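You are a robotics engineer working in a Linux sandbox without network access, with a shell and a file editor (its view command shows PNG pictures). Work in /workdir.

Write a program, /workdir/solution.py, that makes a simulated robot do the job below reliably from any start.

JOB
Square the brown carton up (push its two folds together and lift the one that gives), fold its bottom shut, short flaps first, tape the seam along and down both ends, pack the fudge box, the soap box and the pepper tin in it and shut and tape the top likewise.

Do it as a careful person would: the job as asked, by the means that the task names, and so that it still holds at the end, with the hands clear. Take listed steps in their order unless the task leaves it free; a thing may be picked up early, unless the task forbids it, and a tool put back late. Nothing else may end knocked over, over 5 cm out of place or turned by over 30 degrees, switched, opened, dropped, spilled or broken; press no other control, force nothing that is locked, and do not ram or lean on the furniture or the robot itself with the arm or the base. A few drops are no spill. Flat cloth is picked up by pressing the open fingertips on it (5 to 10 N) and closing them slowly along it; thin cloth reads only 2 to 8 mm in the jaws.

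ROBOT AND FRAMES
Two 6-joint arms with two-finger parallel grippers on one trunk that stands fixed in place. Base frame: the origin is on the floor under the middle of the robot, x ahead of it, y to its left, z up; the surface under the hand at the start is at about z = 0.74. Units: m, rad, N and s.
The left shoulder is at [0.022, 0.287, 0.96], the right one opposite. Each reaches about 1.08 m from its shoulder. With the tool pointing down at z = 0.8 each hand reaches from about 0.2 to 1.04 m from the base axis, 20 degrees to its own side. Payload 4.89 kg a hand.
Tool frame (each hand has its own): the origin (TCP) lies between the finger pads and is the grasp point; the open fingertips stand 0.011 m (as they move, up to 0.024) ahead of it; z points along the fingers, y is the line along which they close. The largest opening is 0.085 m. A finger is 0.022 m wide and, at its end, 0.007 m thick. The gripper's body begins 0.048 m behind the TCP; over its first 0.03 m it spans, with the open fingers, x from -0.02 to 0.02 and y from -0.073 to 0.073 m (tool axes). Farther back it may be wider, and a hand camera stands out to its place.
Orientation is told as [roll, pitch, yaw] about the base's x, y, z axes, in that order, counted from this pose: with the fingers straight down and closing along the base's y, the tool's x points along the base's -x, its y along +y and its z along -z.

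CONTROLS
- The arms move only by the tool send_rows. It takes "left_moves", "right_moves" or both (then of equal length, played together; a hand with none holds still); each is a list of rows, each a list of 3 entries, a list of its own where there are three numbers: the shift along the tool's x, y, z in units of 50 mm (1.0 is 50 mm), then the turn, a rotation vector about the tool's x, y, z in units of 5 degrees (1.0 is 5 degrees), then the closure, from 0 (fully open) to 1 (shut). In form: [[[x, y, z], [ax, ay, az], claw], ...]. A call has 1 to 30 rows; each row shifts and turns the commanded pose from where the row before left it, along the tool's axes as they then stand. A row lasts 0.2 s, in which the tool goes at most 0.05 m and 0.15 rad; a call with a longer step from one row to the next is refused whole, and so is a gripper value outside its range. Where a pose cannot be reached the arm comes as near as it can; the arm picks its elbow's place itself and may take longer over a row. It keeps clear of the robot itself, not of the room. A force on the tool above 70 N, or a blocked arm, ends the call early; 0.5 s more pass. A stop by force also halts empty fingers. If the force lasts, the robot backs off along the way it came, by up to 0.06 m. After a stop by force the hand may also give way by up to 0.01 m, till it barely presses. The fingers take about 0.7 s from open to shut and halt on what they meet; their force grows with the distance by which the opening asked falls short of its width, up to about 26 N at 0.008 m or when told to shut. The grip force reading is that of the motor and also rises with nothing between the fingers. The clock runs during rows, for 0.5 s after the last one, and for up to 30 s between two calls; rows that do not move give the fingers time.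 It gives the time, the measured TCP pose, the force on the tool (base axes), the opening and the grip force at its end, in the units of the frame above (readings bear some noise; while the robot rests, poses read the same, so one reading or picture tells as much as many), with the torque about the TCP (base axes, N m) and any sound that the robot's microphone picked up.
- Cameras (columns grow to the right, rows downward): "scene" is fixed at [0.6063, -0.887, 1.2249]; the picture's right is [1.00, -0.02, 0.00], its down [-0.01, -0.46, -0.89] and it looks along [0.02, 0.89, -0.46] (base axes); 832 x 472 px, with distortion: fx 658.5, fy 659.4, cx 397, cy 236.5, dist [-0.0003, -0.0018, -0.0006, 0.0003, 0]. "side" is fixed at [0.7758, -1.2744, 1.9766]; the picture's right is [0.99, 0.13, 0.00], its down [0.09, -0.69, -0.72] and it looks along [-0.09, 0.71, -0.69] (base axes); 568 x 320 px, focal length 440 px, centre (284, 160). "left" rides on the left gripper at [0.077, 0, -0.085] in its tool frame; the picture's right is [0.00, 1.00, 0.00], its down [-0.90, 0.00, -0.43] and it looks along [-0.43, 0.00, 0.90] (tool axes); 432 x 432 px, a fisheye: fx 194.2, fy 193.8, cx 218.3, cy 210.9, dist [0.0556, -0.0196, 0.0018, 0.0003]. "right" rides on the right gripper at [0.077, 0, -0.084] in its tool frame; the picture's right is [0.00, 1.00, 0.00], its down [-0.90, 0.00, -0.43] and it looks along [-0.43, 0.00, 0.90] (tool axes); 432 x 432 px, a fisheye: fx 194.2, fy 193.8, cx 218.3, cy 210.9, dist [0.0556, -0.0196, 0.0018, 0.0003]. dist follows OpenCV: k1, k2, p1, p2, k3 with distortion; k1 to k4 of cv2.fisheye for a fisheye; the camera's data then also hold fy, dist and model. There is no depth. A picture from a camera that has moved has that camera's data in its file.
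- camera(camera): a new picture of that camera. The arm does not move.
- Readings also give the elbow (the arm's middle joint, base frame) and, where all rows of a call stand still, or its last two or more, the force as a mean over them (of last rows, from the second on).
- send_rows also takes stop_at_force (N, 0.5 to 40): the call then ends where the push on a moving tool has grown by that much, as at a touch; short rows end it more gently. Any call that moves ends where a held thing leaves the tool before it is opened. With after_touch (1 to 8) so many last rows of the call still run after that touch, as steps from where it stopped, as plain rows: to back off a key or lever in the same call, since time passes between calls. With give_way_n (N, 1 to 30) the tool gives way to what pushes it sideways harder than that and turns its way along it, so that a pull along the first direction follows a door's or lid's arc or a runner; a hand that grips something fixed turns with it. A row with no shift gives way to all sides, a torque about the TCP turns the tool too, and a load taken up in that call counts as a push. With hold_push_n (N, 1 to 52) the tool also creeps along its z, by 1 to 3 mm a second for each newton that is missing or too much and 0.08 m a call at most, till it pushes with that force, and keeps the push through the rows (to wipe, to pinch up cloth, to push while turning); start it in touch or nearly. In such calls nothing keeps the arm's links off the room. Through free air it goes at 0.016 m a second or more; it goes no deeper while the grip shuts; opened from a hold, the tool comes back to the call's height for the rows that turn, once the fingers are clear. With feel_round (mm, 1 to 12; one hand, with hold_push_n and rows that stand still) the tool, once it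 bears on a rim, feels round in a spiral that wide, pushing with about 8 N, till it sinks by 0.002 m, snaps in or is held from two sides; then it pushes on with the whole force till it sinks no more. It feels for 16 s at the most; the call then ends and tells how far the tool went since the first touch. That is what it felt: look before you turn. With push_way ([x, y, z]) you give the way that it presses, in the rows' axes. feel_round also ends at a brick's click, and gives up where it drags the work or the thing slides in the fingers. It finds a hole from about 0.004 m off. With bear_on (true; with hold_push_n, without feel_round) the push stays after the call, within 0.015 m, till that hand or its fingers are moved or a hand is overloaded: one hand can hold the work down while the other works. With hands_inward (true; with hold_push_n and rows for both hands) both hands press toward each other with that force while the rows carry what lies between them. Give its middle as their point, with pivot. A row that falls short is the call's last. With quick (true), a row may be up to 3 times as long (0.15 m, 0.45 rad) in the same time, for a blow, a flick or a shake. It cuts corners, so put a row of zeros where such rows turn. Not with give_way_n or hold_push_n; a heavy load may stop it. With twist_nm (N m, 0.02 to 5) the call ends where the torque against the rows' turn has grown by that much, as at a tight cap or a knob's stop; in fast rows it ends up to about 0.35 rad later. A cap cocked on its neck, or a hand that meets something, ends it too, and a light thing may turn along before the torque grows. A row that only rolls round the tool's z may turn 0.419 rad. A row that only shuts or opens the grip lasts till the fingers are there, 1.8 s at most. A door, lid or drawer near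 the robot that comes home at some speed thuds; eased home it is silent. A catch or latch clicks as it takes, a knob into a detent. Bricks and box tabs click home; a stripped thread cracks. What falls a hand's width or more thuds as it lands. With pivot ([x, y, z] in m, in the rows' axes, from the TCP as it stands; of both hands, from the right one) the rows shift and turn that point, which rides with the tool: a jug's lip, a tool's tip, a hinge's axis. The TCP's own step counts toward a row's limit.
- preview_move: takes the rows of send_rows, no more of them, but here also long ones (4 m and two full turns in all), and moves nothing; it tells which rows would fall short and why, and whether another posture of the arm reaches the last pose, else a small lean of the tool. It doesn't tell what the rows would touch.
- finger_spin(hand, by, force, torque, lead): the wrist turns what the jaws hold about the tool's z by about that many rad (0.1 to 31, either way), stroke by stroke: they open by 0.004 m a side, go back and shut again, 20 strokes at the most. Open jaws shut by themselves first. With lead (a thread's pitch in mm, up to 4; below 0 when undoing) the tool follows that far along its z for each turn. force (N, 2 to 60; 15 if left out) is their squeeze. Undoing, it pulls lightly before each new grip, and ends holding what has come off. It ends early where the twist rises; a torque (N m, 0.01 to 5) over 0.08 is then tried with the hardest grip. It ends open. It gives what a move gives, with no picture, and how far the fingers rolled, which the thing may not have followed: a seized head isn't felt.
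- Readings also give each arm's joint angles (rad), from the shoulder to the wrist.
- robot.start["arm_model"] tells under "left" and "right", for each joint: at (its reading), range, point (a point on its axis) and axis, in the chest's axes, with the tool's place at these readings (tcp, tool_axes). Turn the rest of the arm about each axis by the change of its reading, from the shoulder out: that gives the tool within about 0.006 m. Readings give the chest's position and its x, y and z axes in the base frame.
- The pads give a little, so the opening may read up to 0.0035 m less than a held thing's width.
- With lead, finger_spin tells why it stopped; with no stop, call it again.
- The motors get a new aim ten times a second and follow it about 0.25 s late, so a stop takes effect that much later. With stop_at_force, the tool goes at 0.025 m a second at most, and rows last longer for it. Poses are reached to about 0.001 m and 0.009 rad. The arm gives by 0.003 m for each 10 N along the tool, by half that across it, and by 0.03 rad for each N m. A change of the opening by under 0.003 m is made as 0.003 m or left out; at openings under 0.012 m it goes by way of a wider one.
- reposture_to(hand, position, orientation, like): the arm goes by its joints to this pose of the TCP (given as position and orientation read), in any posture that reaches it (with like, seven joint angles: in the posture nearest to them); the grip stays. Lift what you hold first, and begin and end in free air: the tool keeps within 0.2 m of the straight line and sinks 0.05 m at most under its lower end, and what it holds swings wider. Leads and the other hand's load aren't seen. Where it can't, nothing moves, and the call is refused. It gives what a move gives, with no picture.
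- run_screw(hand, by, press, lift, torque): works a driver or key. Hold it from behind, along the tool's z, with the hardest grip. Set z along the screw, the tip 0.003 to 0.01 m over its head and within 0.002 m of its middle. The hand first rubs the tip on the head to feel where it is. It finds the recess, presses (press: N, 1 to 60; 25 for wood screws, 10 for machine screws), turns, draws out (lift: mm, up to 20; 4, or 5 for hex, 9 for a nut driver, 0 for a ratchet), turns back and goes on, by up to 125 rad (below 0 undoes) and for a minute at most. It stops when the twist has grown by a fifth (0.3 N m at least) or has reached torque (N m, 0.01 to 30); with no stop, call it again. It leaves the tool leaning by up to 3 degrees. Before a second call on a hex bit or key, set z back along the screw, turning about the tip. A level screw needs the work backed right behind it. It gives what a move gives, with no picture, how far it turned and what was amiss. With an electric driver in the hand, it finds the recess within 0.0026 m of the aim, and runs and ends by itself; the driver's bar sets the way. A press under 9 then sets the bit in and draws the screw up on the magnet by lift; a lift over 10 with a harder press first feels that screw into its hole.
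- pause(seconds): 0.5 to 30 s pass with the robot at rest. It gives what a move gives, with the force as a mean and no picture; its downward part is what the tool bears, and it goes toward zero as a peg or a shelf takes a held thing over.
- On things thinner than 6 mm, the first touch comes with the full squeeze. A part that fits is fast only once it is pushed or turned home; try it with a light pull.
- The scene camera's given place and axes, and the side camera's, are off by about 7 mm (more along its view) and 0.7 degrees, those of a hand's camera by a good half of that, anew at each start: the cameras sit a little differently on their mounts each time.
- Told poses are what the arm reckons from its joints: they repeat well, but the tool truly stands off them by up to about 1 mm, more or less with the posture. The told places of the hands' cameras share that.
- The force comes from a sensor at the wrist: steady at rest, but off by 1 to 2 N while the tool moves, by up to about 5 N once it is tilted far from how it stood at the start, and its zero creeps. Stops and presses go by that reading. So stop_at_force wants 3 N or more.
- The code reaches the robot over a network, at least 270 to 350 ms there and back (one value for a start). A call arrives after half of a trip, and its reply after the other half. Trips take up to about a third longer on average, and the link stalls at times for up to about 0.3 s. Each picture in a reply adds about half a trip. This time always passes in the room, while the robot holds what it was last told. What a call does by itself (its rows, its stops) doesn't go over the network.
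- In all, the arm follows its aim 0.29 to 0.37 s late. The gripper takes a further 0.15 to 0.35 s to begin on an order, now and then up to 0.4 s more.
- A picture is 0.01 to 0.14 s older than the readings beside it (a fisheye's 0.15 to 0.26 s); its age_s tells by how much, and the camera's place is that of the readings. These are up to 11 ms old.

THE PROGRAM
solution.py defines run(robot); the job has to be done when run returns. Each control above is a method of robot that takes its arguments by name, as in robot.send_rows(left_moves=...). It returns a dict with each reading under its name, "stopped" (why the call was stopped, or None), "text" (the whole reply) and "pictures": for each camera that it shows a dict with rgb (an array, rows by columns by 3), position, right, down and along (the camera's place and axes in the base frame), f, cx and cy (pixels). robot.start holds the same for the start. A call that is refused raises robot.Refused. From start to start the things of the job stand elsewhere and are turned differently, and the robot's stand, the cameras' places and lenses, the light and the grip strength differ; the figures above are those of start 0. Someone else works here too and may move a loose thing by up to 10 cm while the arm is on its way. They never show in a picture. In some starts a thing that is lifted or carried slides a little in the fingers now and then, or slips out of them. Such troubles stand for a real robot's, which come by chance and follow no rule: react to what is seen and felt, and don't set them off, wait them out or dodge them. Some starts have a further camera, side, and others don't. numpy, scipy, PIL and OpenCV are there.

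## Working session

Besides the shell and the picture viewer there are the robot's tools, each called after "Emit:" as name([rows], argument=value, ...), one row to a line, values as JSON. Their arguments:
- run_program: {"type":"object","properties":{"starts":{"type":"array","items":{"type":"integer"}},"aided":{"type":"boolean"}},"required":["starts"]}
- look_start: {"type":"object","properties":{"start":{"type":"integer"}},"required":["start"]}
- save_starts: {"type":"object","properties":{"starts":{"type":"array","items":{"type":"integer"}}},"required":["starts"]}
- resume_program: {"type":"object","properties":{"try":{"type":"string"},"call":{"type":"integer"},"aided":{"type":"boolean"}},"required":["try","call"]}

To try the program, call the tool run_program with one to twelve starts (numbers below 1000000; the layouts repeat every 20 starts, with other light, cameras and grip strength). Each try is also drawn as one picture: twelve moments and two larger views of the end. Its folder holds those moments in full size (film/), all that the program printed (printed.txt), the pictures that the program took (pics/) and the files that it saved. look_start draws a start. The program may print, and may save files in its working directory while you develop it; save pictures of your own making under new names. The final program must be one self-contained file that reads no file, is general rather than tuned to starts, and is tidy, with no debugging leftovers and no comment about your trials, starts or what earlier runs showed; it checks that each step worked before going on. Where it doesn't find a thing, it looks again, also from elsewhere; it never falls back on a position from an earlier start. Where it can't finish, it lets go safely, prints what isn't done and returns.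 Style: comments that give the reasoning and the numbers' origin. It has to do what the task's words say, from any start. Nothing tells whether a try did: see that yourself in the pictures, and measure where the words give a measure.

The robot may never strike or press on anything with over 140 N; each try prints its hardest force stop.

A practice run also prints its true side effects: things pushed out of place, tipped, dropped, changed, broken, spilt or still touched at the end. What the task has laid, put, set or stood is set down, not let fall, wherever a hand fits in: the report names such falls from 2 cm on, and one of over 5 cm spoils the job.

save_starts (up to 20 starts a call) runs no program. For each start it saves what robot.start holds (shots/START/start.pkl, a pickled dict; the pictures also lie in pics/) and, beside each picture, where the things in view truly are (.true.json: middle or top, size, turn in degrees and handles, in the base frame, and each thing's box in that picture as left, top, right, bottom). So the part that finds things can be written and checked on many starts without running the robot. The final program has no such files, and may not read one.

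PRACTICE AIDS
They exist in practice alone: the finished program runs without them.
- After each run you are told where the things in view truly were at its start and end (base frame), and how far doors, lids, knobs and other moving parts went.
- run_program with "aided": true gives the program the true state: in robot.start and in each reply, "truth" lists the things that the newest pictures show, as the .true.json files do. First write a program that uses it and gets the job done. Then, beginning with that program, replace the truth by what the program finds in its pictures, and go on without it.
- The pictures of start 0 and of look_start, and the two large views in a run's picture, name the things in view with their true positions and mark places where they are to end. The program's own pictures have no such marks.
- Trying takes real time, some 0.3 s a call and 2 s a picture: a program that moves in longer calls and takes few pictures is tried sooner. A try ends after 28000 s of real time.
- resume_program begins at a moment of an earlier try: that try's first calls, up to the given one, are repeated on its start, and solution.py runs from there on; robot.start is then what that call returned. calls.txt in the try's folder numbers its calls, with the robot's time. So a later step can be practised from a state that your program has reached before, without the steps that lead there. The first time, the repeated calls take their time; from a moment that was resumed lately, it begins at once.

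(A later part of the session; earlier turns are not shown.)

Emit:
resume_program(try="059_start603", call=137, aided=true)

```text
start 603: the program ran to its end; ended at 741 s after 205 calls; force stops 0; side effects: none; picture: runs/061_start603/film.png
truly, at the start (base frame, m): brown carton middle [0.646, -0.095, 0.742], turned -49.0 degrees; fudge box middle [0.581, 0.199, 0.767], turned 133.0 degrees; brown carton inside top [0.612, -0.125, 0.828], turned -49.0 degrees; soap box middle [0.5, 0.124, 0.766], turned 133.0 degrees; pepper tin middle [0.419, 0.049, 0.768], turned 133.0 degrees; narrow board middle [0.5, 0.124, 0.744], turned 133.0 degrees; brown carton back bottom flap middle [0.687, -0.285, 0.752], turned to 0.0 degrees (shut 90.0, open 0.0); brown carton front bottom flap middle [0.575, -0.157, 0.742], turned to 0.0 degrees (shut 90.0, open 0.0); brown carton left bottom flap middle [0.555, -0.128, 0.749], turned to 0.0 degrees (shut 90.0, open 0.0); brown carton right bottom flap middle [0.712, -0.309, 0.745], turned to -0.0 degrees (shut 90.0, open 0.0); brown carton back wall middle [0.757, -0.224, 0.752], turned to 178.0 degrees (shut 90.0, open 0.0); brown carton left wall middle [0.623, -0.069, 0.749], turned to 2.0 degrees (shut 90.0, open 0.0); brown carton right wall middle [0.781, -0.25, 0.745], turned to 2.0 degrees (shut 90.0, open 0.0); open gear bag middle [0.69, 0.386, 0.794]; brown carton left top flap middle [0.691, -0.01, 0.749], turned to 0.0 degrees (shut 90.0, open 0.0); brown carton back top flap middle [0.828, -0.162, 0.752], turned to 0.0 degrees (shut 90.0, open 0.0)
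truly, at the end (base frame, m): brown carton middle [0.623, -0.207, 0.876], turned -28.0 degrees; fudge box middle [0.581, 0.199, 0.767], turned 133.0 degrees; brown carton inside top [0.664, -0.131, 0.921], turned -28.0 degrees; soap box middle [0.5, 0.124, 0.766], turned 133.0 degrees; pepper tin middle [0.419, 0.049, 0.768], turned 133.0 degrees; brown carton left bottom flap middle [0.596, -0.097, 0.922], turned to 91.2 degrees (shut 90.0, open 0.0); brown carton right bottom flap middle [0.737, -0.167, 0.923], turned to 90.1 degrees (shut 90.0, open 0.0); brown carton front bottom flap middle [0.644, -0.169, 0.927], turned to 90.2 degrees (shut 90.0, open 0.0); brown carton left wall middle [0.559, -0.075, 0.876], turned to 87.8 degrees (shut 90.0, open 0.0); brown carton back bottom flap middle [0.69, -0.095, 0.927], turned to 90.3 degrees (shut 90.0, open 0.0); brown carton right wall middle [0.774, -0.189, 0.876], turned to 87.8 degrees (shut 90.0, open 0.0); brown carton back wall middle [0.71, -0.057, 0.876], turned to 92.2 degrees (shut 90.0, open 0.0); brown carton left top flap middle [0.559, -0.075, 0.787], turned to 0.0 degrees (shut 90.0, open 0.0); brown carton right top flap middle [0.774, -0.189, 0.787], turned to 0.0 degrees (shut 90.0, open 0.0); brown carton front top flap middle [0.624, -0.207, 0.783], turned to 0.5 degrees (shut 90.0, open 0.0); brown carton back top flap middle [0.709, -0.058, 0.783], turned to 2.0 degrees (shut 90.0, open 0.0)
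truly, parts that move: brown carton back bottom flap turns from 90 (shut) to 0 (open) degrees: 0 at the start, 0 to 90.3 on the way, 90.3 at the end; brown carton front bottom flap turns from 90 (shut) to 0 (open) degrees: 0 at the start, 0 to 90.3 on the way, 90.2 at the end; brown carton left bottom flap turns from 90 (shut) to 0 (open) degrees: 0 at the start, 0 to 151.2 on the way, 91.2 at the end; brown carton right bottom flap turns from 90 (shut) to 0 (open) degrees: -0 at the start, -0 to 148.7 on the way, 90.1 at the end; brown carton back wall turns from 90 (shut) to 0 (open) degrees: 178 at the start, 47.1 to 178 on the way, 92.2 at the end; brown carton left wall turns from 90 (shut) to 0 (open) degrees: 2 at the start, 2 to 132.9 on the way, 87.8 at the end; brown carton right wall turns from 90 (shut) to 0 (open) degrees: 2 at the start, 2 to 132.9 on the way, 87.8 at the end; brown carton left top flap turns from 90 (shut) to 0 (open) degrees: 0 at the start, 0 to 0 on the way, 0 at the end
DONE
```

```bash
cd /workdir; grep -v "   roll" runs/061_start603/log.txt | cut -c1-190; grep "   roll" runs/061_start603/log.txt | cut -c1-70 | sed -n '1,16p'
```

```text
 310 137 >> put_gun_back
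 312 139 check_gun<put_gun_back<free_hands slip 0.58 [67.8 65.5  0. ] true dz dx [67. 64.  1.]
 312 140   ! put_gun_back<free_hands ['stopped in row 6 (right hand): the held thing left the tool; the commanded pose is now the measured one']
 315 140 >> put_gun_back
 320 144   ! free_hands ['stopped in row 4 (left hand): the held thing left the tool; the commanded pose is now the measured one']
 328 147 >> tape
 328 147 >> recover_gun
 342 156 fallen gun ((-90, -45), np.False_) [ 0.824 -0.205] -60 err [-44 422 106.5] z 0.903
 357 162 fallen gun ((180, 0), np.True_) [ 0.945 -0.001] 119 err [-211 253 -75.4] z 0.903
 357 162 >> move_gun
 399 177 fallen gun ((180, 0), np.True_) [0.718 0.138] 90 err [-3 36 -0.3] z 0.767
 399 177 >> right_gun
 419 183   ! right_gun<recover_gun<spy_gun<tape ['touch']
 444 194 fallen gun ((-90, -45), np.True_) [0.711 0.145] 94 err [34 26 8.3] z 0.827
 444 194 >> right_gun
 479 205 fallen gun ((0, 0), np.True_) [0.872 0.115] 139 err [-0 4 0.1] z 0.769
 486 208 spy_gun<tape gun 0.69 True  moved [-2 -3 0.5] err [-2 0 0.5]
 493 212 find_carton<approach_for_work<tape carton 0.52 moved [-3 1 -0.1] err [-0 -0 0.1] Bbf53 Bw92 fbf53 lw88 rw88
 507 222 tape carton 0.53 (old)
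 507 222 tape carton 0.39 moved [-0 -0 -0.5] err [-0 -1 -0.6] Bw92 lw88 rw88
 507 222 >> take_gun
 515 225 spy_gun<take_gun<tape gun 0.73 True  moved [0 -0 -0.0] err [-2 0 0.5]
 515 225 >> move_gun
 537 236 spy_gun<take_gun<tape gun 0.69 True  moved [-1 -1 0.1] err [-1 -1 0.1]
 545 241 seen_there<take_gun<tape gun 0.72 True  moved [-3 -1 1.0] err [-4 -2 1.2]
 560 247 check_gun<take_gun<tape slip 0.63 [1.  0.5 0.8] true dz dx [ 2.  0. -0.]
 565 250 check_gun<tape slip 0.70 [-0.6  0.5  0.6] true dz dx [ 1.  0. -0.]
 569 253 check_gun<land<lay_tape<tape slip 0.69 [-0.3  0.7  0.7] true dz dx [ 1.  1. -1.]
 589 266 check_gun<land<lay_tape<tape slip 0.71 [-0.8  0.5  0.8] true dz dx [ 0.  0. -1.]
 651 297 check_gun<land<lay_tape<tape slip 0.55 [ 4.1 -1.6  2.2] true dz dx [ 1.  0. -0.]
 667 308   ! move_roller<roll<lay_tape<tape ['heard: snap']
 669 308 >> put_gun_back
 687 317 check_gun<put_gun_back<spy_gun<return_gu slip 0.66 [0.7 0.8 1.1] true dz dx [1. 1. 0.]
 700 321   ! put_gun_back<spy_gun<return_gun<tape ['touch']
 710 327 spy_gun<return_gun<tape gun 0.69 True  moved [2 0 0.2] err [-1 -1 0.3]
 710 327 >> move_gun
 731 338 spy_gun<return_gun<tape gun 0.68 True  moved [-1 -1 0.1] err [-1 -1 -0.2]
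 740 342 tape carton 0.60 moved [4 -1 0.5] err [0 -1 -1.1] Btf2 Bw92 lw88 rw88
 740 342 taped [1. 1. 1.]
 740 342 DONE
 564 248    roll 190 -12 n-10 at [189.   0. -13.] F [0.3 0.5 2.1] FL [
 568 251    roll 143 -12 n-10 at [140.   1. -14.] F [0.8 0.6 2.9] FL [
 572 254    roll 134 -10 n-10 at [136.   1. -11.] F [3.7 0.3 2.6] FL [
 573 255    roll 131 -10 n-10 at [136.   0. -12.] F [4.9 0.4 2.4] FL [
 574 256    roll 128 -10 n-10 at [135.  -0. -12.] F [6.3 0.7 2.7] FL [
 576 257    roll 127 8 n-10 at [135.  -1.   5.] F [6.  0.6 1.7] FL [-1
 578 258    roll 126 28 n-10 at [135.  -0.  25.] F [7.  0.4 1.3] FL [-
 580 259    roll 125 45 n-10 at [135.  -0.  42.] F [7.5 0.4 1.4] FL [-
 586 263    roll 116 72 n-10 at [114.   1.  71.] F [0.3 1.  2.2] FL [-
 588 264    roll 116 72 n-10 at [114.   1.  71.] F [0.7 0.8 2.5] FL [-
 591 267    roll 119 69 n-10 at [118.   0.  68.] F [0.4 0.8 3. ] FL [-
 592 268    roll 119 67 n-10 at [117.   1.  67.] F [0.2 0.9 2.8] FL [-
 593 269    roll 119 65 n-10 at [116.   1.  66.] F [0.5 0.7 5.7] FL [-
 594 270    roll 119 64 n-10 at [116.   1.  66.] F [1.  1.1 9. ] FL [-
 596 271    roll 103 64 n-10 at [100.  -1.  66.] F [1.9 1.2 9.4] FL [-
 598 272    roll 83 63 n-10 at [80. -0. 66.] F [ 1.6  0.2 10.1] FL [-0
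```

```bash
cd /workdir; cat src/[a-f]_*.py > solution.py; python3 chk.py | grep -v "unused local\|undefined top"; awk 'length>120' solution.py | head; diff -u <(cat src_058b/[a-f]_*.py) solution.py | grep "^[+-]" | grep -v "^-" | cut -c2-130 | sed -n 1,75p; timeout 400 python3 -u mock.py 5 6 11 15 | tail; cat src/[a-f]_*.py > solution.py; md5sum solution.py; rm -rf src_062; cp -r src src_062
```

```text
unused run
++ solution.py	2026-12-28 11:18:57.849522124 +0000
class Failure(Exception):
    """Nor has any of its further tries."""


    They meet it 0.04 m above its hub and rise with the rim, or their friction would hold it
    down and it would slide. It falls from 29 degrees on.
    points = [hub + side * out * axes(gun)[1] + up * Z for out, up in ((0.07, 0.12), (0.07, 0.024), (-0.04, 0.068))]
    def way_to_slide(self, flat, goal):
        """The flat carton's places on the least detour that keeps its corners from sweeping things aside."""
        def margins(way):
            for place in way:
                rim = to_base(place, grid(span(HALF_FLAT, 0.018), span(0.135, 0.014), [0]))
                yield (abs(to_own(self.board, rim)[:, :2]) - BOARD_HALF).max(axis=1).min()
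                yield min(self.standing_margins(place, 0.135, HALF_FLAT)) + 0.007       # it may graze the tape gun

        middle = (flat + goal) / 2
        ways = (np.vstack([np.linspace(flat, via, 5)[1:], np.linspace(via, goal, 5)[1:]])
                for via in nearest_first(around(middle, 0.08, 0.25, 0.01, 0.125), middle))
        return best(ways, margins, min(0, *margins([goal])))[0]

        # Where the wrist's end bars a large turn, the gun goes round the other way.
        short = wrap(goal - gun)
        other = [short - np.sign(short) * 2 * np.pi * Z] * bool(abs(short[2]) > 1)
        changes = [short, short / 2, *(part * long for long in other for part in (0.49, 0.33)),
                   short * [1, 1, 0.1], short / 5]
        return best(((grip, gun + change) for change in changes for grip in GUN_GRIPS), margins, 0.003)
        """Where the hand has room to take it, and its nose swings clear of the carton."""
            return self.gun_margins([on_gun(place, 0.1), on_gun(place), *list(standing_up(place))[1::2]])
        def tipping_margins(place, lie):
            points, end = tipping(place, lie)
            x, y, _ = to_own(self.table, to_base(end, HUB))        # its weight is about there
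            yield min(0.88 - x, y - 0.08)
            yield gap_to_blocks(gun_balls(on_gun(end)), *self.carton)
            yield self.way_to_touch(points)[1]

            if lie != HUB_DOWN:
                yield from tipping_margins(place, lie)
                return
            way = [on_gun(place, 0.1), on_gun(place), *onto_nose(place)]
            away = shifted(way[-1], -0.05 * way[-1][1][:, 2])
            q = joints('right', away)
            yield -1.0 if q is None else np.sin(q[4]) - 0.35    # a wrist whose axes line up has to whirl round
            yield 0.93 - to_own(self.table, to_base(place, lying(lie, GUN_HULL)))[:, 0].max()
            yield from self.gun_margins([shifted(away, 0.1 * Z), away, *way[::-1]])
            for yaw in (-0.15, 0.15):       # on its nose it cannot be gripped, and it may have swivelled a little
                yield from tipping_margins(moved(place, yaw=yaw), ON_NOSE)
        self.stub = False                           # taping was broken off; what was laid may hold the flaps or not
                    raise Failure(trouble) from trouble
        places = room.way_to_slide(flat, goal)
        ways = [on_flat(place, 0) for place in places]
        pull = spot(self.room.table, 0.75, 0.13) - spot(gun)
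        """Sets the roller on a face. Gives a function that rolls it on through points with that force.

        That function gives how far out from its expected place the face is felt to be.
        """
        zero, off, felt = self.arms.force('right'), AIR, np.zeros(2)
            nonlocal off, felt
            return off
        for _ in range(10):
            roll(point)
            if felt @ normal > force - 1.8:
                return roll
        raise Trouble('the roller finds no card')
        arms, level = self.arms, self.state.level
        off = self.land(UP_THE_END[0], (1, 0), 6.5)(*UP_THE_END[1:])
        # The roller lands only 9 mm from the edge, so it goes by where it has felt the wall, which gives by 2 mm.
        place = self.carton = moved(self.carton, min(off + 0.002, 0))
        # Tipping the gun brings its blade onto the tape, which parts with a snap. The blade may also catch.
        with contextlib.suppress(Trouble):
            for nose in range(NOSE_END - 8, NOSE_CUT - 1, -3):
                if 'snap' not in arms.heard:
                    roll((-WALL_X, LEG_Z, nose))
        if 'snap' not in arms.heard:
            # Then it parts when the gun, tipped farther, is drawn up and away.
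6d4ea9f54bab0b33f463a919ead4593b  solution.py
Traceback (most recent call last):
  File "/workdir/mock.py", line 98, in <module>
    try: [st() for _,st in j.stages()]
          ~~^^
  File "/workdir/src/f_job.py", line 855, in close_bottom
    self.shut_and_tape()
    ~~~~~~~~~~~~~~~~~~^^
  File "/workdir/src/f_job.py", line 851, in shut_and_tape
    self.attempt(step, tries=6)
    ~~~~~~~~~~~~^^^^^^^^^^^^^^^
  File "/workdir/src/f_job.py", line 26, in attempt
    return step(*args)
  File "/workdir/src/f_job.py", line 718, in tape
    self.lay_tape()
    ~~~~~~~~~~~~~^^
  File "/workdir/src/f_job.py", line 651, in lay_tape
    place = self.carton = moved(self.carton, min(off + 0.002, 0))
                                                 ~~~~^~~~~~~
TypeError: unsupported operand type(s) for +: 'NoneType' and 'float'
```

```bash
cd /workdir; cat src/[a-f]_*.py | md5sum; md5sum solution.py; grep -n "land\|roll" mock.py | head -20
```

```text
6d4ea9f54bab0b33f463a919ead4593b  -
6d4ea9f54bab0b33f463a919ead4593b  solution.py
10:    st=[(f.function,f.lineno) for f in inspect.stack(0) if f.filename.endswith('f_job.py') and f.function not in('<lambda>','<genexpr>','work','shut_and_tape','attempt','move_roller','roll','go','sweep','sweep_flaps')]
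84:    def land(s,point,normal,force):
85:        def roll(*pts):
86:            for p in pts: s.move_roller(p)
88:        roll(point); return roll
```

```bash
cd /workdir; sed -n 70,110p mock.py; grep -n "def land" -A60 src/f_job.py | head -130
```

```text
    toppled=False
    def look(s,hands=HANDS): s.robot.t+=.85+.5*len(hands); s.robot.n+=1+len(hands); return [FakeView()]*2
    def survey(s):
        l=s.l; s.robot.room=s.room=r=Room(l['table'],l['free']); r.gun=l['gun']; r.goods={n:l[n] for n in GOODS}; r.board=np.r_[l['soap box'][:2],l['fudge box'][2]]; s.flat=l['flat']
        for poses in r.surveying(): s.arms.travel(**poses)
    def find_flat(s,v,near,reach): return near,True
    def check_slip(s,*a): pass
    def check_goods(s,*a): pass
    def expect(s,state,c): s.state=state; s.watch_carton()
    def release_carton(s):
        if s.clamped: s.clamped=False; x=unit((s.arms.aim['right'][0]-s.arms.aim['left'][0])*[1,1,0]); s.arms.go(**{h:shifted(s.arms.aim[h],-.012*Z+.03*SIDE[h]*x) for h in HANDS})
    find_gun=find_carton=find_flat
    def find_goods(s,n,v,near,*a): return near,True
    def press(s,hands,force,zeros): s.arms.go(**{h:shifted(s.arms.aim[h],-.008*Z) for h in hands}); s.robot.t+=4
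    def land(s,point,normal,force):
        def roll(*pts):
            for p in pts: s.move_roller(p)
            if pts[0][2]<45 and normal[0]<0: s.arms.heard='snap'
        roll(point); return roll
    def check_grip(s): pass
    def check_skew(s): return 0
if __name__=='__main__':
    L=pickle.load(open('/workdir/v/layouts.pkl','rb'))
    for k in map(int,sys.argv[1:] or range(20)):
        t0=time.time(); R=Robot(k); j=R.job=Dry(R); j.l=L[k]; n=[0]
        c0=j.carry
        def carry(*a): n[0]+=1; c0(*a)
        j.carry=carry
        try: [st() for _,st in j.stages()]
        except Trouble as e: print('   TROUBLE',e)
        print('^' if 0 else '',k,'%.0fs carries %d cpu %.0f'%(R.t,n[0],time.time()-t0))
        seen={}
        for (w,kind,lo),v in R.rep.items():
            key=(w.split(':')[0],kind,lo)
            if key not in seen or v<seen[key][1]: seen[key]=(w,v)
        for (_,kind,lo),(w,v) in seen.items(): print('    %s %s %s %.0f'%(w,{OPEN:'B',SHUT:'T',None:''}[lo],kind,v*1e3))
621:    def land(self, point, normal, force):
622-        """Sets the roller on a face. Gives a function that rolls it on through points with that force.
623-
624-        That function gives how far out from its expected place the face is felt to be.
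625-        """
626-        normal = np.array(normal, float)
627-        x = axes(self.carton)[0]
628-        self.move_roller(np.r_[point[:2] + AIR * normal, point[2]], step=0.01)
629-        self.check_gun()
630-        zero, off, felt = self.arms.force('right'), AIR, np.zeros(2)
631-
632-        def roll(*points):
633-            nonlocal off, felt
634-            for *axle, nose in points:
635-                self.move_roller(np.r_[axle + off * normal - force * give(nose) @ normal, nose])
636-                felt = (self.arms.force('right') - zero) @ np.c_[x, Z]
637-                off += np.clip(0.7 * (felt @ normal - force) * (normal @ give(nose) @ normal), -0.003, 0.003)
638-                require(abs(felt @ normal[::-1]) < 6, 'the roller is caught')
639-            return off
640-
641-        for _ in range(10):
642-            roll(point)
643-            if felt @ normal > force - 1.8:
644-                return roll
645-        raise Trouble('the roller finds no card')
646-
647-    def lay_tape(self):
648-        arms, level = self.arms, self.state.level
649-        off = self.land(UP_THE_END[0], (1, 0), 6.5)(*UP_THE_END[1:])
650-        # The roller lands only 9 mm from the edge, so it goes by where it has felt the wall, which gives by 2 mm.
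651-        place = self.carton = moved(self.carton, min(off + 0.002, 0))
652-        self.move_roller(*[(x, z, NOSE_START) for x, z in ROUND_THE_EDGE])
653-        roll = self.land(ONTO_THE_TOP[0], (0, 1), 8)
654-        roll(*ONTO_THE_TOP[1:])
655-        # The first 60 mm of tape hold the flaps while the left hand changes sides.
656-        self.state = self.state._replace(upper=SHUT)
657-        self.lift_off(['left'])
658-        arms.go(step=0.02, left=out_of_the_way(place, level))
659-        roll(ONTO_THE_TOP[-1], *ALONG_THE_TOP)
660-        arms.go(step=0.02, left=beside_tape(place, level, 0.03))
661-        zeros = self.zeros()
662-        arms.go(step=0.008, left=beside_tape(place, level, 0.003))
663-        self.press(['left'], 17, zeros)
664-        self.move_roller(*[(-x, z, NOSE_END) for x, z in ROUND_THE_EDGE[::-1]])
665-        roll = self.land(DOWN_THE_END[0], (-1, 0), 6.5)
666-        roll(*DOWN_THE_END[1:])
667-        # Tipping the gun brings its blade onto the tape, which parts with a snap. The blade may also catch.
668-        arms.heard = ''
669-        with contextlib.suppress(Trouble):
670-            for nose in range(NOSE_END - 8, NOSE_CUT - 1, -3):
671-                if 'snap' not in arms.heard:
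672-                    roll((-WALL_X, LEG_Z, nose))
673-        if 'snap' not in arms.heard:
674-            # Then it parts when the gun, tipped farther, is drawn up and away.
675-            self.move_roller((-WALL_X - 0.015, LEG_Z, NOSE_CUT - 8))
676-            self.leave_seam()
677-            require('snap' in arms.heard, 'the tape is not cut')
678-
679-    def leave_seam(self):
680-        """From anywhere on the roller's way, the gun goes back to the right of the carton."""
681-        x, z, nose = self.roller
```

Emit:
run_program(starts=[700,701,703,705,706,708,710,711,712,714,717,719])

```text
start 700: the program ran to its end; ended at 1066 s after 527 calls; force stops 0; side effects: none; picture: runs/062_start700/film.png
truly, at the start (base frame, m): brown carton middle [0.611, -0.115, 0.742], turned -37.0 degrees; fudge box middle [0.351, -0.02, 0.767], turned -36.0 degrees; brown carton inside top [0.585, -0.151, 0.828], turned -37.0 degrees; soap box middle [0.415, 0.07, 0.766], turned -36.0 degrees; pepper tin middle [0.479, 0.16, 0.768], turned -36.0 degrees; open gear bag middle [0.619, 0.315, 0.794]; brown carton front bottom flap middle [0.555, -0.19, 0.742], turned to 0.0 degrees (shut 90.0, open 0.0); brown carton left bottom flap middle [0.529, -0.166, 0.749], turned to 0.0 degrees (shut 90.0, open 0.0); narrow board middle [0.415, 0.07, 0.744], turned -36.0 degrees; brown carton back bottom flap middle [0.69, -0.292, 0.752], turned to 0.0 degrees (shut 90.0, open 0.0); brown carton left top flap middle [0.637, -0.022, 0.749], turned to 0.0 degrees (shut 90.0, open 0.0); brown carton right bottom flap middle [0.721, -0.31, 0.745], turned to -0.0 degrees (shut 90.0, open 0.0); brown carton left wall middle [0.583, -0.094, 0.749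], turned to 2.0 degrees (shut 90.0, open 0.0); brown carton front top flap middle [0.668, -0.04, 0.742], turned to 0.0 degrees (shut 90.0, open 0.0); carton leaflet middle [0.868, 0.133, 0.873], turned -47.0 degrees; brown carton back wall middle [0.747, -0.218, 0.752], turned to 178.0 degrees (shut 90.0, open 0.0)
truly, at the end (base frame, m): brown carton middle [0.652, -0.094, 0.792], turned -27.0 degrees; fudge box middle [0.613, -0.173, 0.761], turned -117.0 degrees; brown carton inside top [0.613, -0.171, 0.748], turned -27.0 degrees; soap box middle [0.598, -0.202, 0.796], turned -117.0 degrees; pepper tin middle [0.632, -0.136, 0.799], turned 56.0 degrees; brown carton left top flap middle [0.544, -0.135, 0.838], turned to 90.9 degrees (shut 90.0, open 0.0); brown carton right top flap middle [0.683, -0.208, 0.838], turned to 91.1 degrees (shut 90.0, open 0.0); brown carton back top flap middle [0.595, -0.211, 0.843], turned to 90.0 degrees (shut 90.0, open 0.0); brown carton front top flap middle [0.633, -0.132, 0.843], turned to 90.3 degrees (shut 90.0, open 0.0); brown carton left wall middle [0.505, -0.116, 0.792], turned to 89.0 degrees (shut 90.0, open 0.0); brown carton right wall middle [0.722, -0.227, 0.792], turned to 89.0 degrees (shut 90.0, open 0.0); brown carton back wall middle [0.575, -0.249, 0.792], turned to 91.0 degrees (shut 90.0, open 0.0); brown carton left bottom flap middle [0.544, -0.135, 0.748], turned to 92.8 degrees (shut 90.0, open 0.0); narrow board middle [0.415, 0.07, 0.744], turned -36.0 degrees; brown carton back bottom flap middle [0.595, -0.211, 0.742], turned to 90.0 degrees (shut 90.0, open 0.0); brown carton front bottom flap middle [0.633, -0.132, 0.742], turned to 90.0 degrees (shut 90.0, open 0.0)
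truly, parts that move: brown carton front bottom flap turns from 90 (shut) to 0 (open) degrees: 0 at the start, 0 to 90.4 on the way, 90 at the end; brown carton left bottom flap turns from 90 (shut) to 0 (open) degrees: 0 at the start, 0 to 159.9 on the way, 92.8 at the end; brown carton back bottom flap turns from 90 (shut) to 0 (open) degrees: 0 at the start, 0 to 90.3 on the way, 90 at the end; brown carton left top flap turns from 90 (shut) to 0 (open) degrees: 0 at the start, 0 to 150.4 on the way, 90.9 at the end; brown carton right bottom flap turns from 90 (shut) to 0 (open) degrees: -0 at the start, -0 to 142.6 on the way, 89.7 at the end; brown carton left wall turns from 90 (shut) to 0 (open) degrees: 2 at the start, 2 to 132.8 on the way, 89 at the end; brown carton front top flap turns from 90 (shut) to 0 (open) degrees: 0 at the start, 0 to 90.3 on the way, 90.3 at the end; brown carton back wall turns from 90 (shut) to 0 (open) degrees: 178 at the start, 47.2 to 178 on the way, 91 at the end
pack, try 1: the hand has come down on the soap box
The carton is packed and taped shut.

start 701: the program ran to its end; ended at 1052 s after 488 calls; force stops 0; side effects: none; picture: runs/062_start701/film.png
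truly, at the start (base frame, m): brown carton middle [0.656, -0.165, 0.742], turned -54.0 degrees; fudge box middle [0.406, 0.014, 0.767], turned -38.0 degrees; brown carton inside top [0.62, -0.192, 0.828], turned -54.0 degrees; soap box middle [0.474, 0.1, 0.766], turned -38.0 degrees; pepper tin middle [0.542, 0.186, 0.768], turned -38.0 degrees; open gear bag middle [0.654, 0.28, 0.794]; brown carton back bottom flap middle [0.681, -0.358, 0.752], turned to 0.0 degrees (shut 90.0, open 0.0); brown carton front bottom flap middle [0.581, -0.221, 0.742], turned to 0.0 degrees (shut 90.0, open 0.0); brown carton right bottom flap middle [0.705, -0.384, 0.745], turned to -0.0 degrees (shut 90.0, open 0.0); brown carton left bottom flap middle [0.563, -0.19, 0.749], turned to 0.0 degrees (shut 90.0, open 0.0); narrow board middle [0.474, 0.1, 0.744], turned -38.0 degrees; brown carton back wall middle [0.757, -0.302, 0.752], turned to 178.0 degrees (shut 90.0, open 0.0); brown carton left wall middle [0.635, -0.137, 0.749], turned to 2.0 degrees (shut 90.0, open 0.0); carton leaflet middle [0.908, 0.067, 0.873], turned -44.0 degrees; brown carton back top flap middle [0.832, -0.247, 0.752], turned to 0.0 degrees (shut 90.0, open 0.0); brown carton front top flap middle [0.732, -0.11, 0.742], turned to 0.0 degrees (shut 90.0, open 0.0)
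truly, at the end (base frame, m): brown carton middle [0.686, -0.126, 0.792], turned -24.0 degrees; fudge box middle [0.649, -0.202, 0.761], turned -113.0 degrees; brown carton inside top [0.65, -0.205, 0.748], turned -24.0 degrees; soap box middle [0.635, -0.235, 0.796], turned -114.0 degrees; pepper tin middle [0.663, -0.171, 0.799], turned 58.0 degrees; brown carton left top flap middle [0.58, -0.172, 0.839], turned to 90.7 degrees (shut 90.0, open 0.0); brown carton right top flap middle [0.723, -0.238, 0.838], turned to 91.2 degrees (shut 90.0, open 0.0); brown carton back top flap middle [0.634, -0.246, 0.843], turned to 90.1 degrees (shut 90.0, open 0.0); brown carton front top flap middle [0.668, -0.165, 0.843], turned to 90.3 degrees (shut 90.0, open 0.0); brown carton left wall middle [0.54, -0.155, 0.792], turned to 89.2 degrees (shut 90.0, open 0.0); brown carton right wall middle [0.762, -0.255, 0.792], turned to 89.2 degrees (shut 90.0, open 0.0); brown carton back wall middle [0.616, -0.285, 0.792], turned to 90.8 degrees (shut 90.0, open 0.0); brown carton left bottom flap middle [0.58, -0.172, 0.745], turned to 89.7 degrees (shut 90.0, open 0.0); brown carton back bottom flap middle [0.634, -0.246, 0.742], turned to 90.0 degrees (shut 90.0, open 0.0); brown carton front bottom flap middle [0.668, -0.165, 0.742], turned to 90.0 degrees (shut 90.0, open 0.0); narrow board middle [0.474, 0.1, 0.744], turned -38.0 degrees
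truly, parts that move: brown carton back bottom flap turns from 90 (shut) to 0 (open) degrees: 0 at the start, 0 to 90.3 on the way, 90 at the end; brown carton front bottom flap turns from 90 (shut) to 0 (open) degrees: 0 at the start, 0 to 90.3 on the way, 90 at the end; brown carton right bottom flap turns from 90 (shut) to 0 (open) degrees: -0 at the start, -0 to 157.4 on the way, 91.4 at the end; brown carton left bottom flap turns from 90 (shut) to 0 (open) degrees: 0 at the start, 0 to 144.3 on the way, 89.7 at the end; brown carton back wall turns from 90 (shut) to 0 (open) degrees: 178 at the start, 46.7 to 178 on the way, 90.8 at the end; brown carton left wall turns from 90 (shut) to 0 (open) degrees: 2 at the start, 2 to 133.3 on the way, 89.2 at the end; brown carton back top flap turns from 90 (shut) to 0 (open) degrees: 0 at the start, 0 to 90.3 on the way, 90.1 at the end; brown carton front top flap turns from 90 (shut) to 0 (open) degrees: 0 at the start, 0 to 90.3 on the way, 90.3 at the end
The carton is packed and taped shut.

start 703: the program ran to its end; ended at 1072 s after 486 calls; force stops 0; side effects: none; picture: runs/062_start703/film.png
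truly, at the start (base frame, m): brown carton middle [0.646, -0.095, 0.742], turned -49.0 degrees; fudge box middle [0.581, 0.199, 0.767], turned 133.0 degrees; brown carton inside top [0.612, -0.125, 0.828], turned -49.0 degrees; soap box middle [0.5, 0.124, 0.766], turned 133.0 degrees; pepper tin middle [0.419, 0.049, 0.768], turned 133.0 degrees; brown carton front bottom flap middle [0.575, -0.157, 0.742], turned to 0.0 degrees (shut 90.0, open 0.0); brown carton left bottom flap middle [0.555, -0.128, 0.749], turned to 0.0 degrees (shut 90.0, open 0.0); brown carton back bottom flap middle [0.687, -0.285, 0.752], turned to 0.0 degrees (shut 90.0, open 0.0); brown carton left wall middle [0.623, -0.069, 0.749], turned to 2.0 degrees (shut 90.0, open 0.0); brown carton back wall middle [0.757, -0.224, 0.752], turned to 178.0 degrees (shut 90.0, open 0.0); narrow board middle [0.5, 0.124, 0.744], turned 133.0 degrees; brown carton front top flap middle [0.717, -0.034, 0.742], turned to 0.0 degrees (shut 90.0, open 0.0); brown carton left top flap middle [0.691, -0.01, 0.749], turned to 0.0 degrees (shut 90.0, open 0.0); open gear bag middle [0.69, 0.386, 0.794]; brown carton back top flap middle [0.828, -0.162, 0.752], turned to 0.0 degrees (shut 90.0, open 0.0); red tape gun middle [0.947, -0.318, 0.769], turned 69.0 degrees
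truly, at the end (base frame, m): brown carton middle [0.718, -0.038, 0.792], turned -23.0 degrees; fudge box middle [0.682, -0.117, 0.761], turned 66.0 degrees; brown carton inside top [0.684, -0.117, 0.748], turned -23.0 degrees; soap box middle [0.668, -0.149, 0.796], turned 66.0 degrees; pepper tin middle [0.697, -0.078, 0.799], turned -127.0 degrees; brown carton left top flap middle [0.609, -0.086, 0.839], turned to 90.6 degrees (shut 90.0, open 0.0); brown carton right top flap middle [0.755, -0.147, 0.838], turned to 91.5 degrees (shut 90.0, open 0.0); brown carton back top flap middle [0.663, -0.156, 0.843], turned to 90.1 degrees (shut 90.0, open 0.0); brown carton front top flap middle [0.701, -0.077, 0.843], turned to 90.3 degrees (shut 90.0, open 0.0); brown carton left wall middle [0.57, -0.068, 0.792], turned to 91.3 degrees (shut 90.0, open 0.0); brown carton right wall middle [0.794, -0.165, 0.792], turned to 91.3 degrees (shut 90.0, open 0.0); brown carton back wall middle [0.646, -0.196, 0.792], turned to 88.7 degrees (shut 90.0, open 0.0); brown carton left bottom flap middle [0.609, -0.086, 0.745], turned to 89.7 degrees (shut 90.0, open 0.0); narrow board middle [0.5, 0.124, 0.744], turned 133.0 degrees; brown carton back bottom flap middle [0.663, -0.156, 0.742], turned to 90.0 degrees (shut 90.0, open 0.0); red tape gun middle [0.952, -0.317, 0.769], turned 69.0 degrees
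truly, parts that move: brown carton front bottom flap turns from 90 (shut) to 0 (open) degrees: 0 at the start, 0 to 90.3 on the way, 90 at the end; brown carton left bottom flap turns from 90 (shut) to 0 (open) degrees: 0 at the start, 0 to 151.2 on the way, 89.7 at the end; brown carton back bottom flap turns from 90 (shut) to 0 (open) degrees: 0 at the start, 0 to 90.3 on the way, 90 at the end; brown carton left wall turns from 90 (shut) to 0 (open) degrees: 2 at the start, 2 to 133.1 on the way, 91.3 at the end; brown carton back wall turns from 90 (shut) to 0 (open) degrees: 178 at the start, 46.9 to 178 on the way, 88.7 at the end; brown carton front top flap turns from 90 (shut) to 0 (open) degrees: 0 at the start, 0 to 90.3 on the way, 90.3 at the end; brown carton left top flap turns from 90 (shut) to 0 (open) degrees: 0 at the start, 0 to 148.9 on the way, 90.6 at the end; brown carton back top flap turns from 90 (shut) to 0 (open) degrees: 0 at the start, 0 to 90.3 on the way, 90.1 at the end
The carton is packed and taped shut.

start 705: the program ran to its end; ended at 1008 s after 498 calls; force stops 0; side effects: none; picture: runs/062_start705/film.png
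truly, at the start (base frame, m): brown carton middle [0.634, -0.143, 0.742], turned -44.0 degrees; fudge box middle [0.432, -0.027, 0.767], turned -45.0 degrees; brown carton inside top [0.603, -0.175, 0.828], turned -44.0 degrees; soap box middle [0.509, 0.051, 0.766], turned -45.0 degrees; pepper tin middle [0.587, 0.129, 0.768], turned -45.0 degrees; brown carton back bottom flap middle [0.69, -0.329, 0.752], turned to 0.0 degrees (shut 90.0, open 0.0); brown carton front bottom flap middle [0.568, -0.21, 0.742], turned to 0.0 degrees (shut 90.0, open 0.0); brown carton right bottom flap middle [0.717, -0.351, 0.745], turned to -0.0 degrees (shut 90.0, open 0.0); brown carton left bottom flap middle [0.546, -0.183, 0.749], turned to 0.0 degrees (shut 90.0, open 0.0); brown carton back wall middle [0.755, -0.262, 0.752], turned to 178.0 degrees (shut 90.0, open 0.0); narrow board middle [0.509, 0.051, 0.744], turned -45.0 degrees; brown carton right wall middle [0.78, -0.287, 0.745], turned to 2.0 degrees (shut 90.0, open 0.0); open gear bag middle [0.69, 0.315, 0.794]; brown carton left wall middle [0.609, -0.119, 0.749], turned to 2.0 degrees (shut 90.0, open 0.0); brown carton left top flap middle [0.672, -0.055, 0.749], turned to 0.0 degrees (shut 90.0, open 0.0); brown carton front top flap middle [0.7, -0.076, 0.742], turned to 0.0 degrees (shut 90.0, open 0.0)
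truly, at the end (base frame, m): brown carton middle [0.704, -0.097, 0.792], turned -28.0 degrees; fudge box middle [0.664, -0.177, 0.761], turned -117.0 degrees; brown carton inside top [0.663, -0.173, 0.748], turned -28.0 degrees; soap box middle [0.648, -0.208, 0.796], turned -117.0 degrees; pepper tin middle [0.684, -0.14, 0.799], turned 47.0 degrees; brown carton left top flap middle [0.596, -0.136, 0.838], turned to 91.1 degrees (shut 90.0, open 0.0); brown carton right top flap middle [0.734, -0.213, 0.839], turned to 90.8 degrees (shut 90.0, open 0.0); brown carton back top flap middle [0.647, -0.214, 0.843], turned to 90.0 degrees (shut 90.0, open 0.0); brown carton front top flap middle [0.683, -0.135, 0.843], turned to 90.3 degrees (shut 90.0, open 0.0); brown carton left wall middle [0.558, -0.117, 0.792], turned to 88.0 degrees (shut 90.0, open 0.0); brown carton right wall middle [0.772, -0.232, 0.792], turned to 88.0 degrees (shut 90.0, open 0.0); brown carton back wall middle [0.627, -0.253, 0.792], turned to 92.0 degrees (shut 90.0, open 0.0); brown carton left bottom flap middle [0.596, -0.136, 0.745], turned to 89.7 degrees (shut 90.0, open 0.0); narrow board middle [0.509, 0.051, 0.744], turned -45.0 degrees; brown carton right bottom flap middle [0.734, -0.213, 0.745], turned to 89.7 degrees (shut 90.0, open 0.0); brown carton back bottom flap middle [0.647, -0.214, 0.742], turned to 90.0 degrees (shut 90.0, open 0.0)
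truly, parts that move: brown carton back bottom flap turns from 90 (shut) to 0 (open) degrees: 0 at the start, 0 to 90.3 on the way, 90 at the end; brown carton front bottom flap turns from 90 (shut) to 0 (open) degrees: 0 at the start, 0 to 90.3 on the way, 90 at the end; brown carton right bottom flap turns from 90 (shut) to 0 (open) degrees: -0 at the start, -0 to 153 on the way, 89.7 at the end; brown carton left bottom flap turns from 90 (shut) to 0 (open) degrees: 0 at the start, 0 to 149 on the way, 89.7 at the end; brown carton back wall turns from 90 (shut) to 0 (open) degrees: 178 at the start, 46.5 to 178 on the way, 92 at the end; brown carton right wall turns from 90 (shut) to 0 (open) degrees: 2 at the start, 2 to 133.5 on the way, 88 at the end; brown carton left wall turns from 90 (shut) to 0 (open) degrees: 2 at the start, 2 to 133.5 on the way, 88 at the end; brown carton left top flap turns from 90 (shut) to 0 (open) degrees: 0 at the start, 0 to 150.7 on the way, 91.1 at the end
The carton is packed and taped shut.

start 706: the program ran to its end; ended at 1400 s after 679 calls; force stops 0; side effects: none; picture: runs/062_start706/film.png
truly, at the start (base frame, m): brown carton middle [0.436, -0.131, 0.742], turned -72.0 degrees; fudge box middle [0.44, 0.16, 0.767], turned -88.0 degrees; brown carton inside top [0.394, -0.144, 0.828], turned -72.0 degrees; soap box middle [0.55, 0.163, 0.766], turned -88.0 degrees; pepper tin middle [0.66, 0.167, 0.768], turned -88.0 degrees; open gear bag middle [0.81, 0.185, 0.794]; brown carton back top flap middle [0.577, -0.264, 0.752], turned to 0.0 degrees (shut 90.0, open 0.0); brown carton right top flap middle [0.584, -0.299, 0.745], turned to -0.0 degrees (shut 90.0, open 0.0);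 red tape gun middle [0.555, -0.462, 0.769], turned -3.0 degrees; narrow board middle [0.55, 0.163, 0.744], turned -88.0 degrees; brown carton back wall middle [0.488, -0.293, 0.752], turned to 178.0 degrees (shut 90.0, open 0.0); brown carton right wall middle [0.498, -0.326, 0.745], turned to 2.0 degrees (shut 90.0, open 0.0); carton leaflet middle [0.847, -0.123, 0.873], turned -90.0 degrees; brown carton right bottom flap middle [0.413, -0.353, 0.745], turned to -0.0 degrees (shut 90.0, open 0.0); brown carton back bottom flap middle [0.398, -0.321, 0.752], turned to 0.0 degrees (shut 90.0, open 0.0); teal shorts middle [0.847, -0.484, 0.773], its own corners (two of the hem, then the upper outer ends) [[0.798, -0.473, 0.741], [0.804, -0.591, 0.741], [0.913, -0.605, 0.744], [0.939, -0.455, 0.743]], the middle of its top edge [0.868, -0.56, 0.741], 18% lying open
truly, at the end (base frame, m): brown carton middle [0.525, -0.142, 0.792], turned -37.0 degrees; fudge box middle [0.477, -0.212, 0.761], turned -126.0 degrees; brown carton inside top [0.473, -0.211, 0.748], turned -37.0 degrees; soap box middle [0.453, -0.242, 0.796], turned -127.0 degrees; pepper tin middle [0.498, -0.181, 0.799], turned -27.0 degrees; brown carton left top flap middle [0.413, -0.164, 0.838], turned to 91.2 degrees (shut 90.0, open 0.0); brown carton right top flap middle [0.537, -0.26, 0.839], turned to 90.5 degrees (shut 90.0, open 0.0); brown carton back top flap middle [0.45, -0.249, 0.843], turned to 90.1 degrees (shut 90.0, open 0.0); brown carton front top flap middle [0.499, -0.176, 0.843], turned to 90.3 degrees (shut 90.0, open 0.0); brown carton left wall middle [0.377, -0.139, 0.792], turned to 88.5 degrees (shut 90.0, open 0.0); brown carton right wall middle [0.572, -0.286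, 0.792], turned to 88.5 degrees (shut 90.0, open 0.0); brown carton back wall middle [0.424, -0.283, 0.792], turned to 91.5 degrees (shut 90.0, open 0.0); red tape gun middle [0.56, -0.463, 0.769], turned -5.0 degrees; brown carton left bottom flap middle [0.413, -0.164, 0.745], turned to 89.7 degrees (shut 90.0, open 0.0); brown carton back bottom flap middle [0.45, -0.249, 0.742], turned to 90.0 degrees (shut 90.0, open 0.0); brown carton front bottom flap middle [0.499, -0.176, 0.742], turned to 90.0 degrees (shut 90.0, open 0.0)
truly, parts that move: brown carton back top flap turns from 90 (shut) to 0 (open) degrees: 0 at the start, 0 to 90.3 on the way, 90.1 at the end; brown carton right top flap turns from 90 (shut) to 0 (open) degrees: -0 at the start, -0 to 149.9 on the way, 90.5 at the end; brown carton back wall turns from 90 (shut) to 0 (open) degrees: 178 at the start, 47.4 to 178 on the way, 91.5 at the end; brown carton right wall turns from 90 (shut) to 0 (open) degrees: 2 at the start, 2 to 132.6 on the way, 88.5 at the end; brown carton right bottom flap turns from 90 (shut) to 0 (open) degrees: -0 at the start, -0 to 149.5 on the way, 89.7 at the end; brown carton back bottom flap turns from 90 (shut) to 0 (open) degrees: 0 at the start, 0 to 90.3 on the way, 90 at the end; brown carton left top flap turns from 90 (shut) to 0 (open) degrees: 0 at the start, 0 to 150.9 on the way, 91.2 at the end; brown carton left wall turns from 90 (shut) to 0 (open) degrees: 2 at the start, 2 to 132.6 on the way, 88.5 at the end
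return gun, try 1: a move ended early (out of reach)
tape, try 1: the tape gun has not come up
tape, try 2: the tape gun has not come up
The carton is packed and taped shut.

start 708: the program ran to its end; ended at 1185 s after 539 calls; force stops 0; side effects: none; picture: runs/062_start708/film.png
truly, at the start (base frame, m): brown carton middle [0.622, -0.053, 0.742], turned -50.0 degrees; fudge box middle [0.521, 0.309, 0.767], turned 134.0 degrees; brown carton inside top [0.588, -0.081, 0.828], turned -50.0 degrees; soap box middle [0.442, 0.233, 0.766], turned 134.0 degrees; pepper tin middle [0.363, 0.156, 0.768], turned 134.0 degrees; open gear bag middle [0.619, 0.386, 0.794]; brown carton front bottom flap middle [0.55, -0.113, 0.742], turned to 0.0 degrees (shut 90.0, open 0.0); brown carton left bottom flap middle [0.53, -0.083, 0.749], turned to 0.0 degrees (shut 90.0, open 0.0); brown carton back bottom flap middle [0.659, -0.243, 0.752], turned to 0.0 degrees (shut 90.0, open 0.0); brown carton left wall middle [0.599, -0.026, 0.749], turned to 2.0 degrees (shut 90.0, open 0.0); brown carton back wall middle [0.731, -0.183, 0.752], turned to 178.0 degrees (shut 90.0, open 0.0); brown carton right bottom flap middle [0.684, -0.268, 0.745], turned to -0.0 degrees (shut 90.0, open 0.0); brown carton right wall middle [0.753, -0.21, 0.745], turned to 2.0 degrees (shut 90.0, open 0.0); brown carton left top flap middle [0.668, 0.032, 0.749], turned to 0.0 degrees (shut 90.0, open 0.0); brown carton front top flap middle [0.694, 0.008, 0.742], turned to 0.0 degrees (shut 90.0, open 0.0); brown carton back top flap middle [0.803, -0.123, 0.752], turned to 0.0 degrees (shut 90.0, open 0.0)
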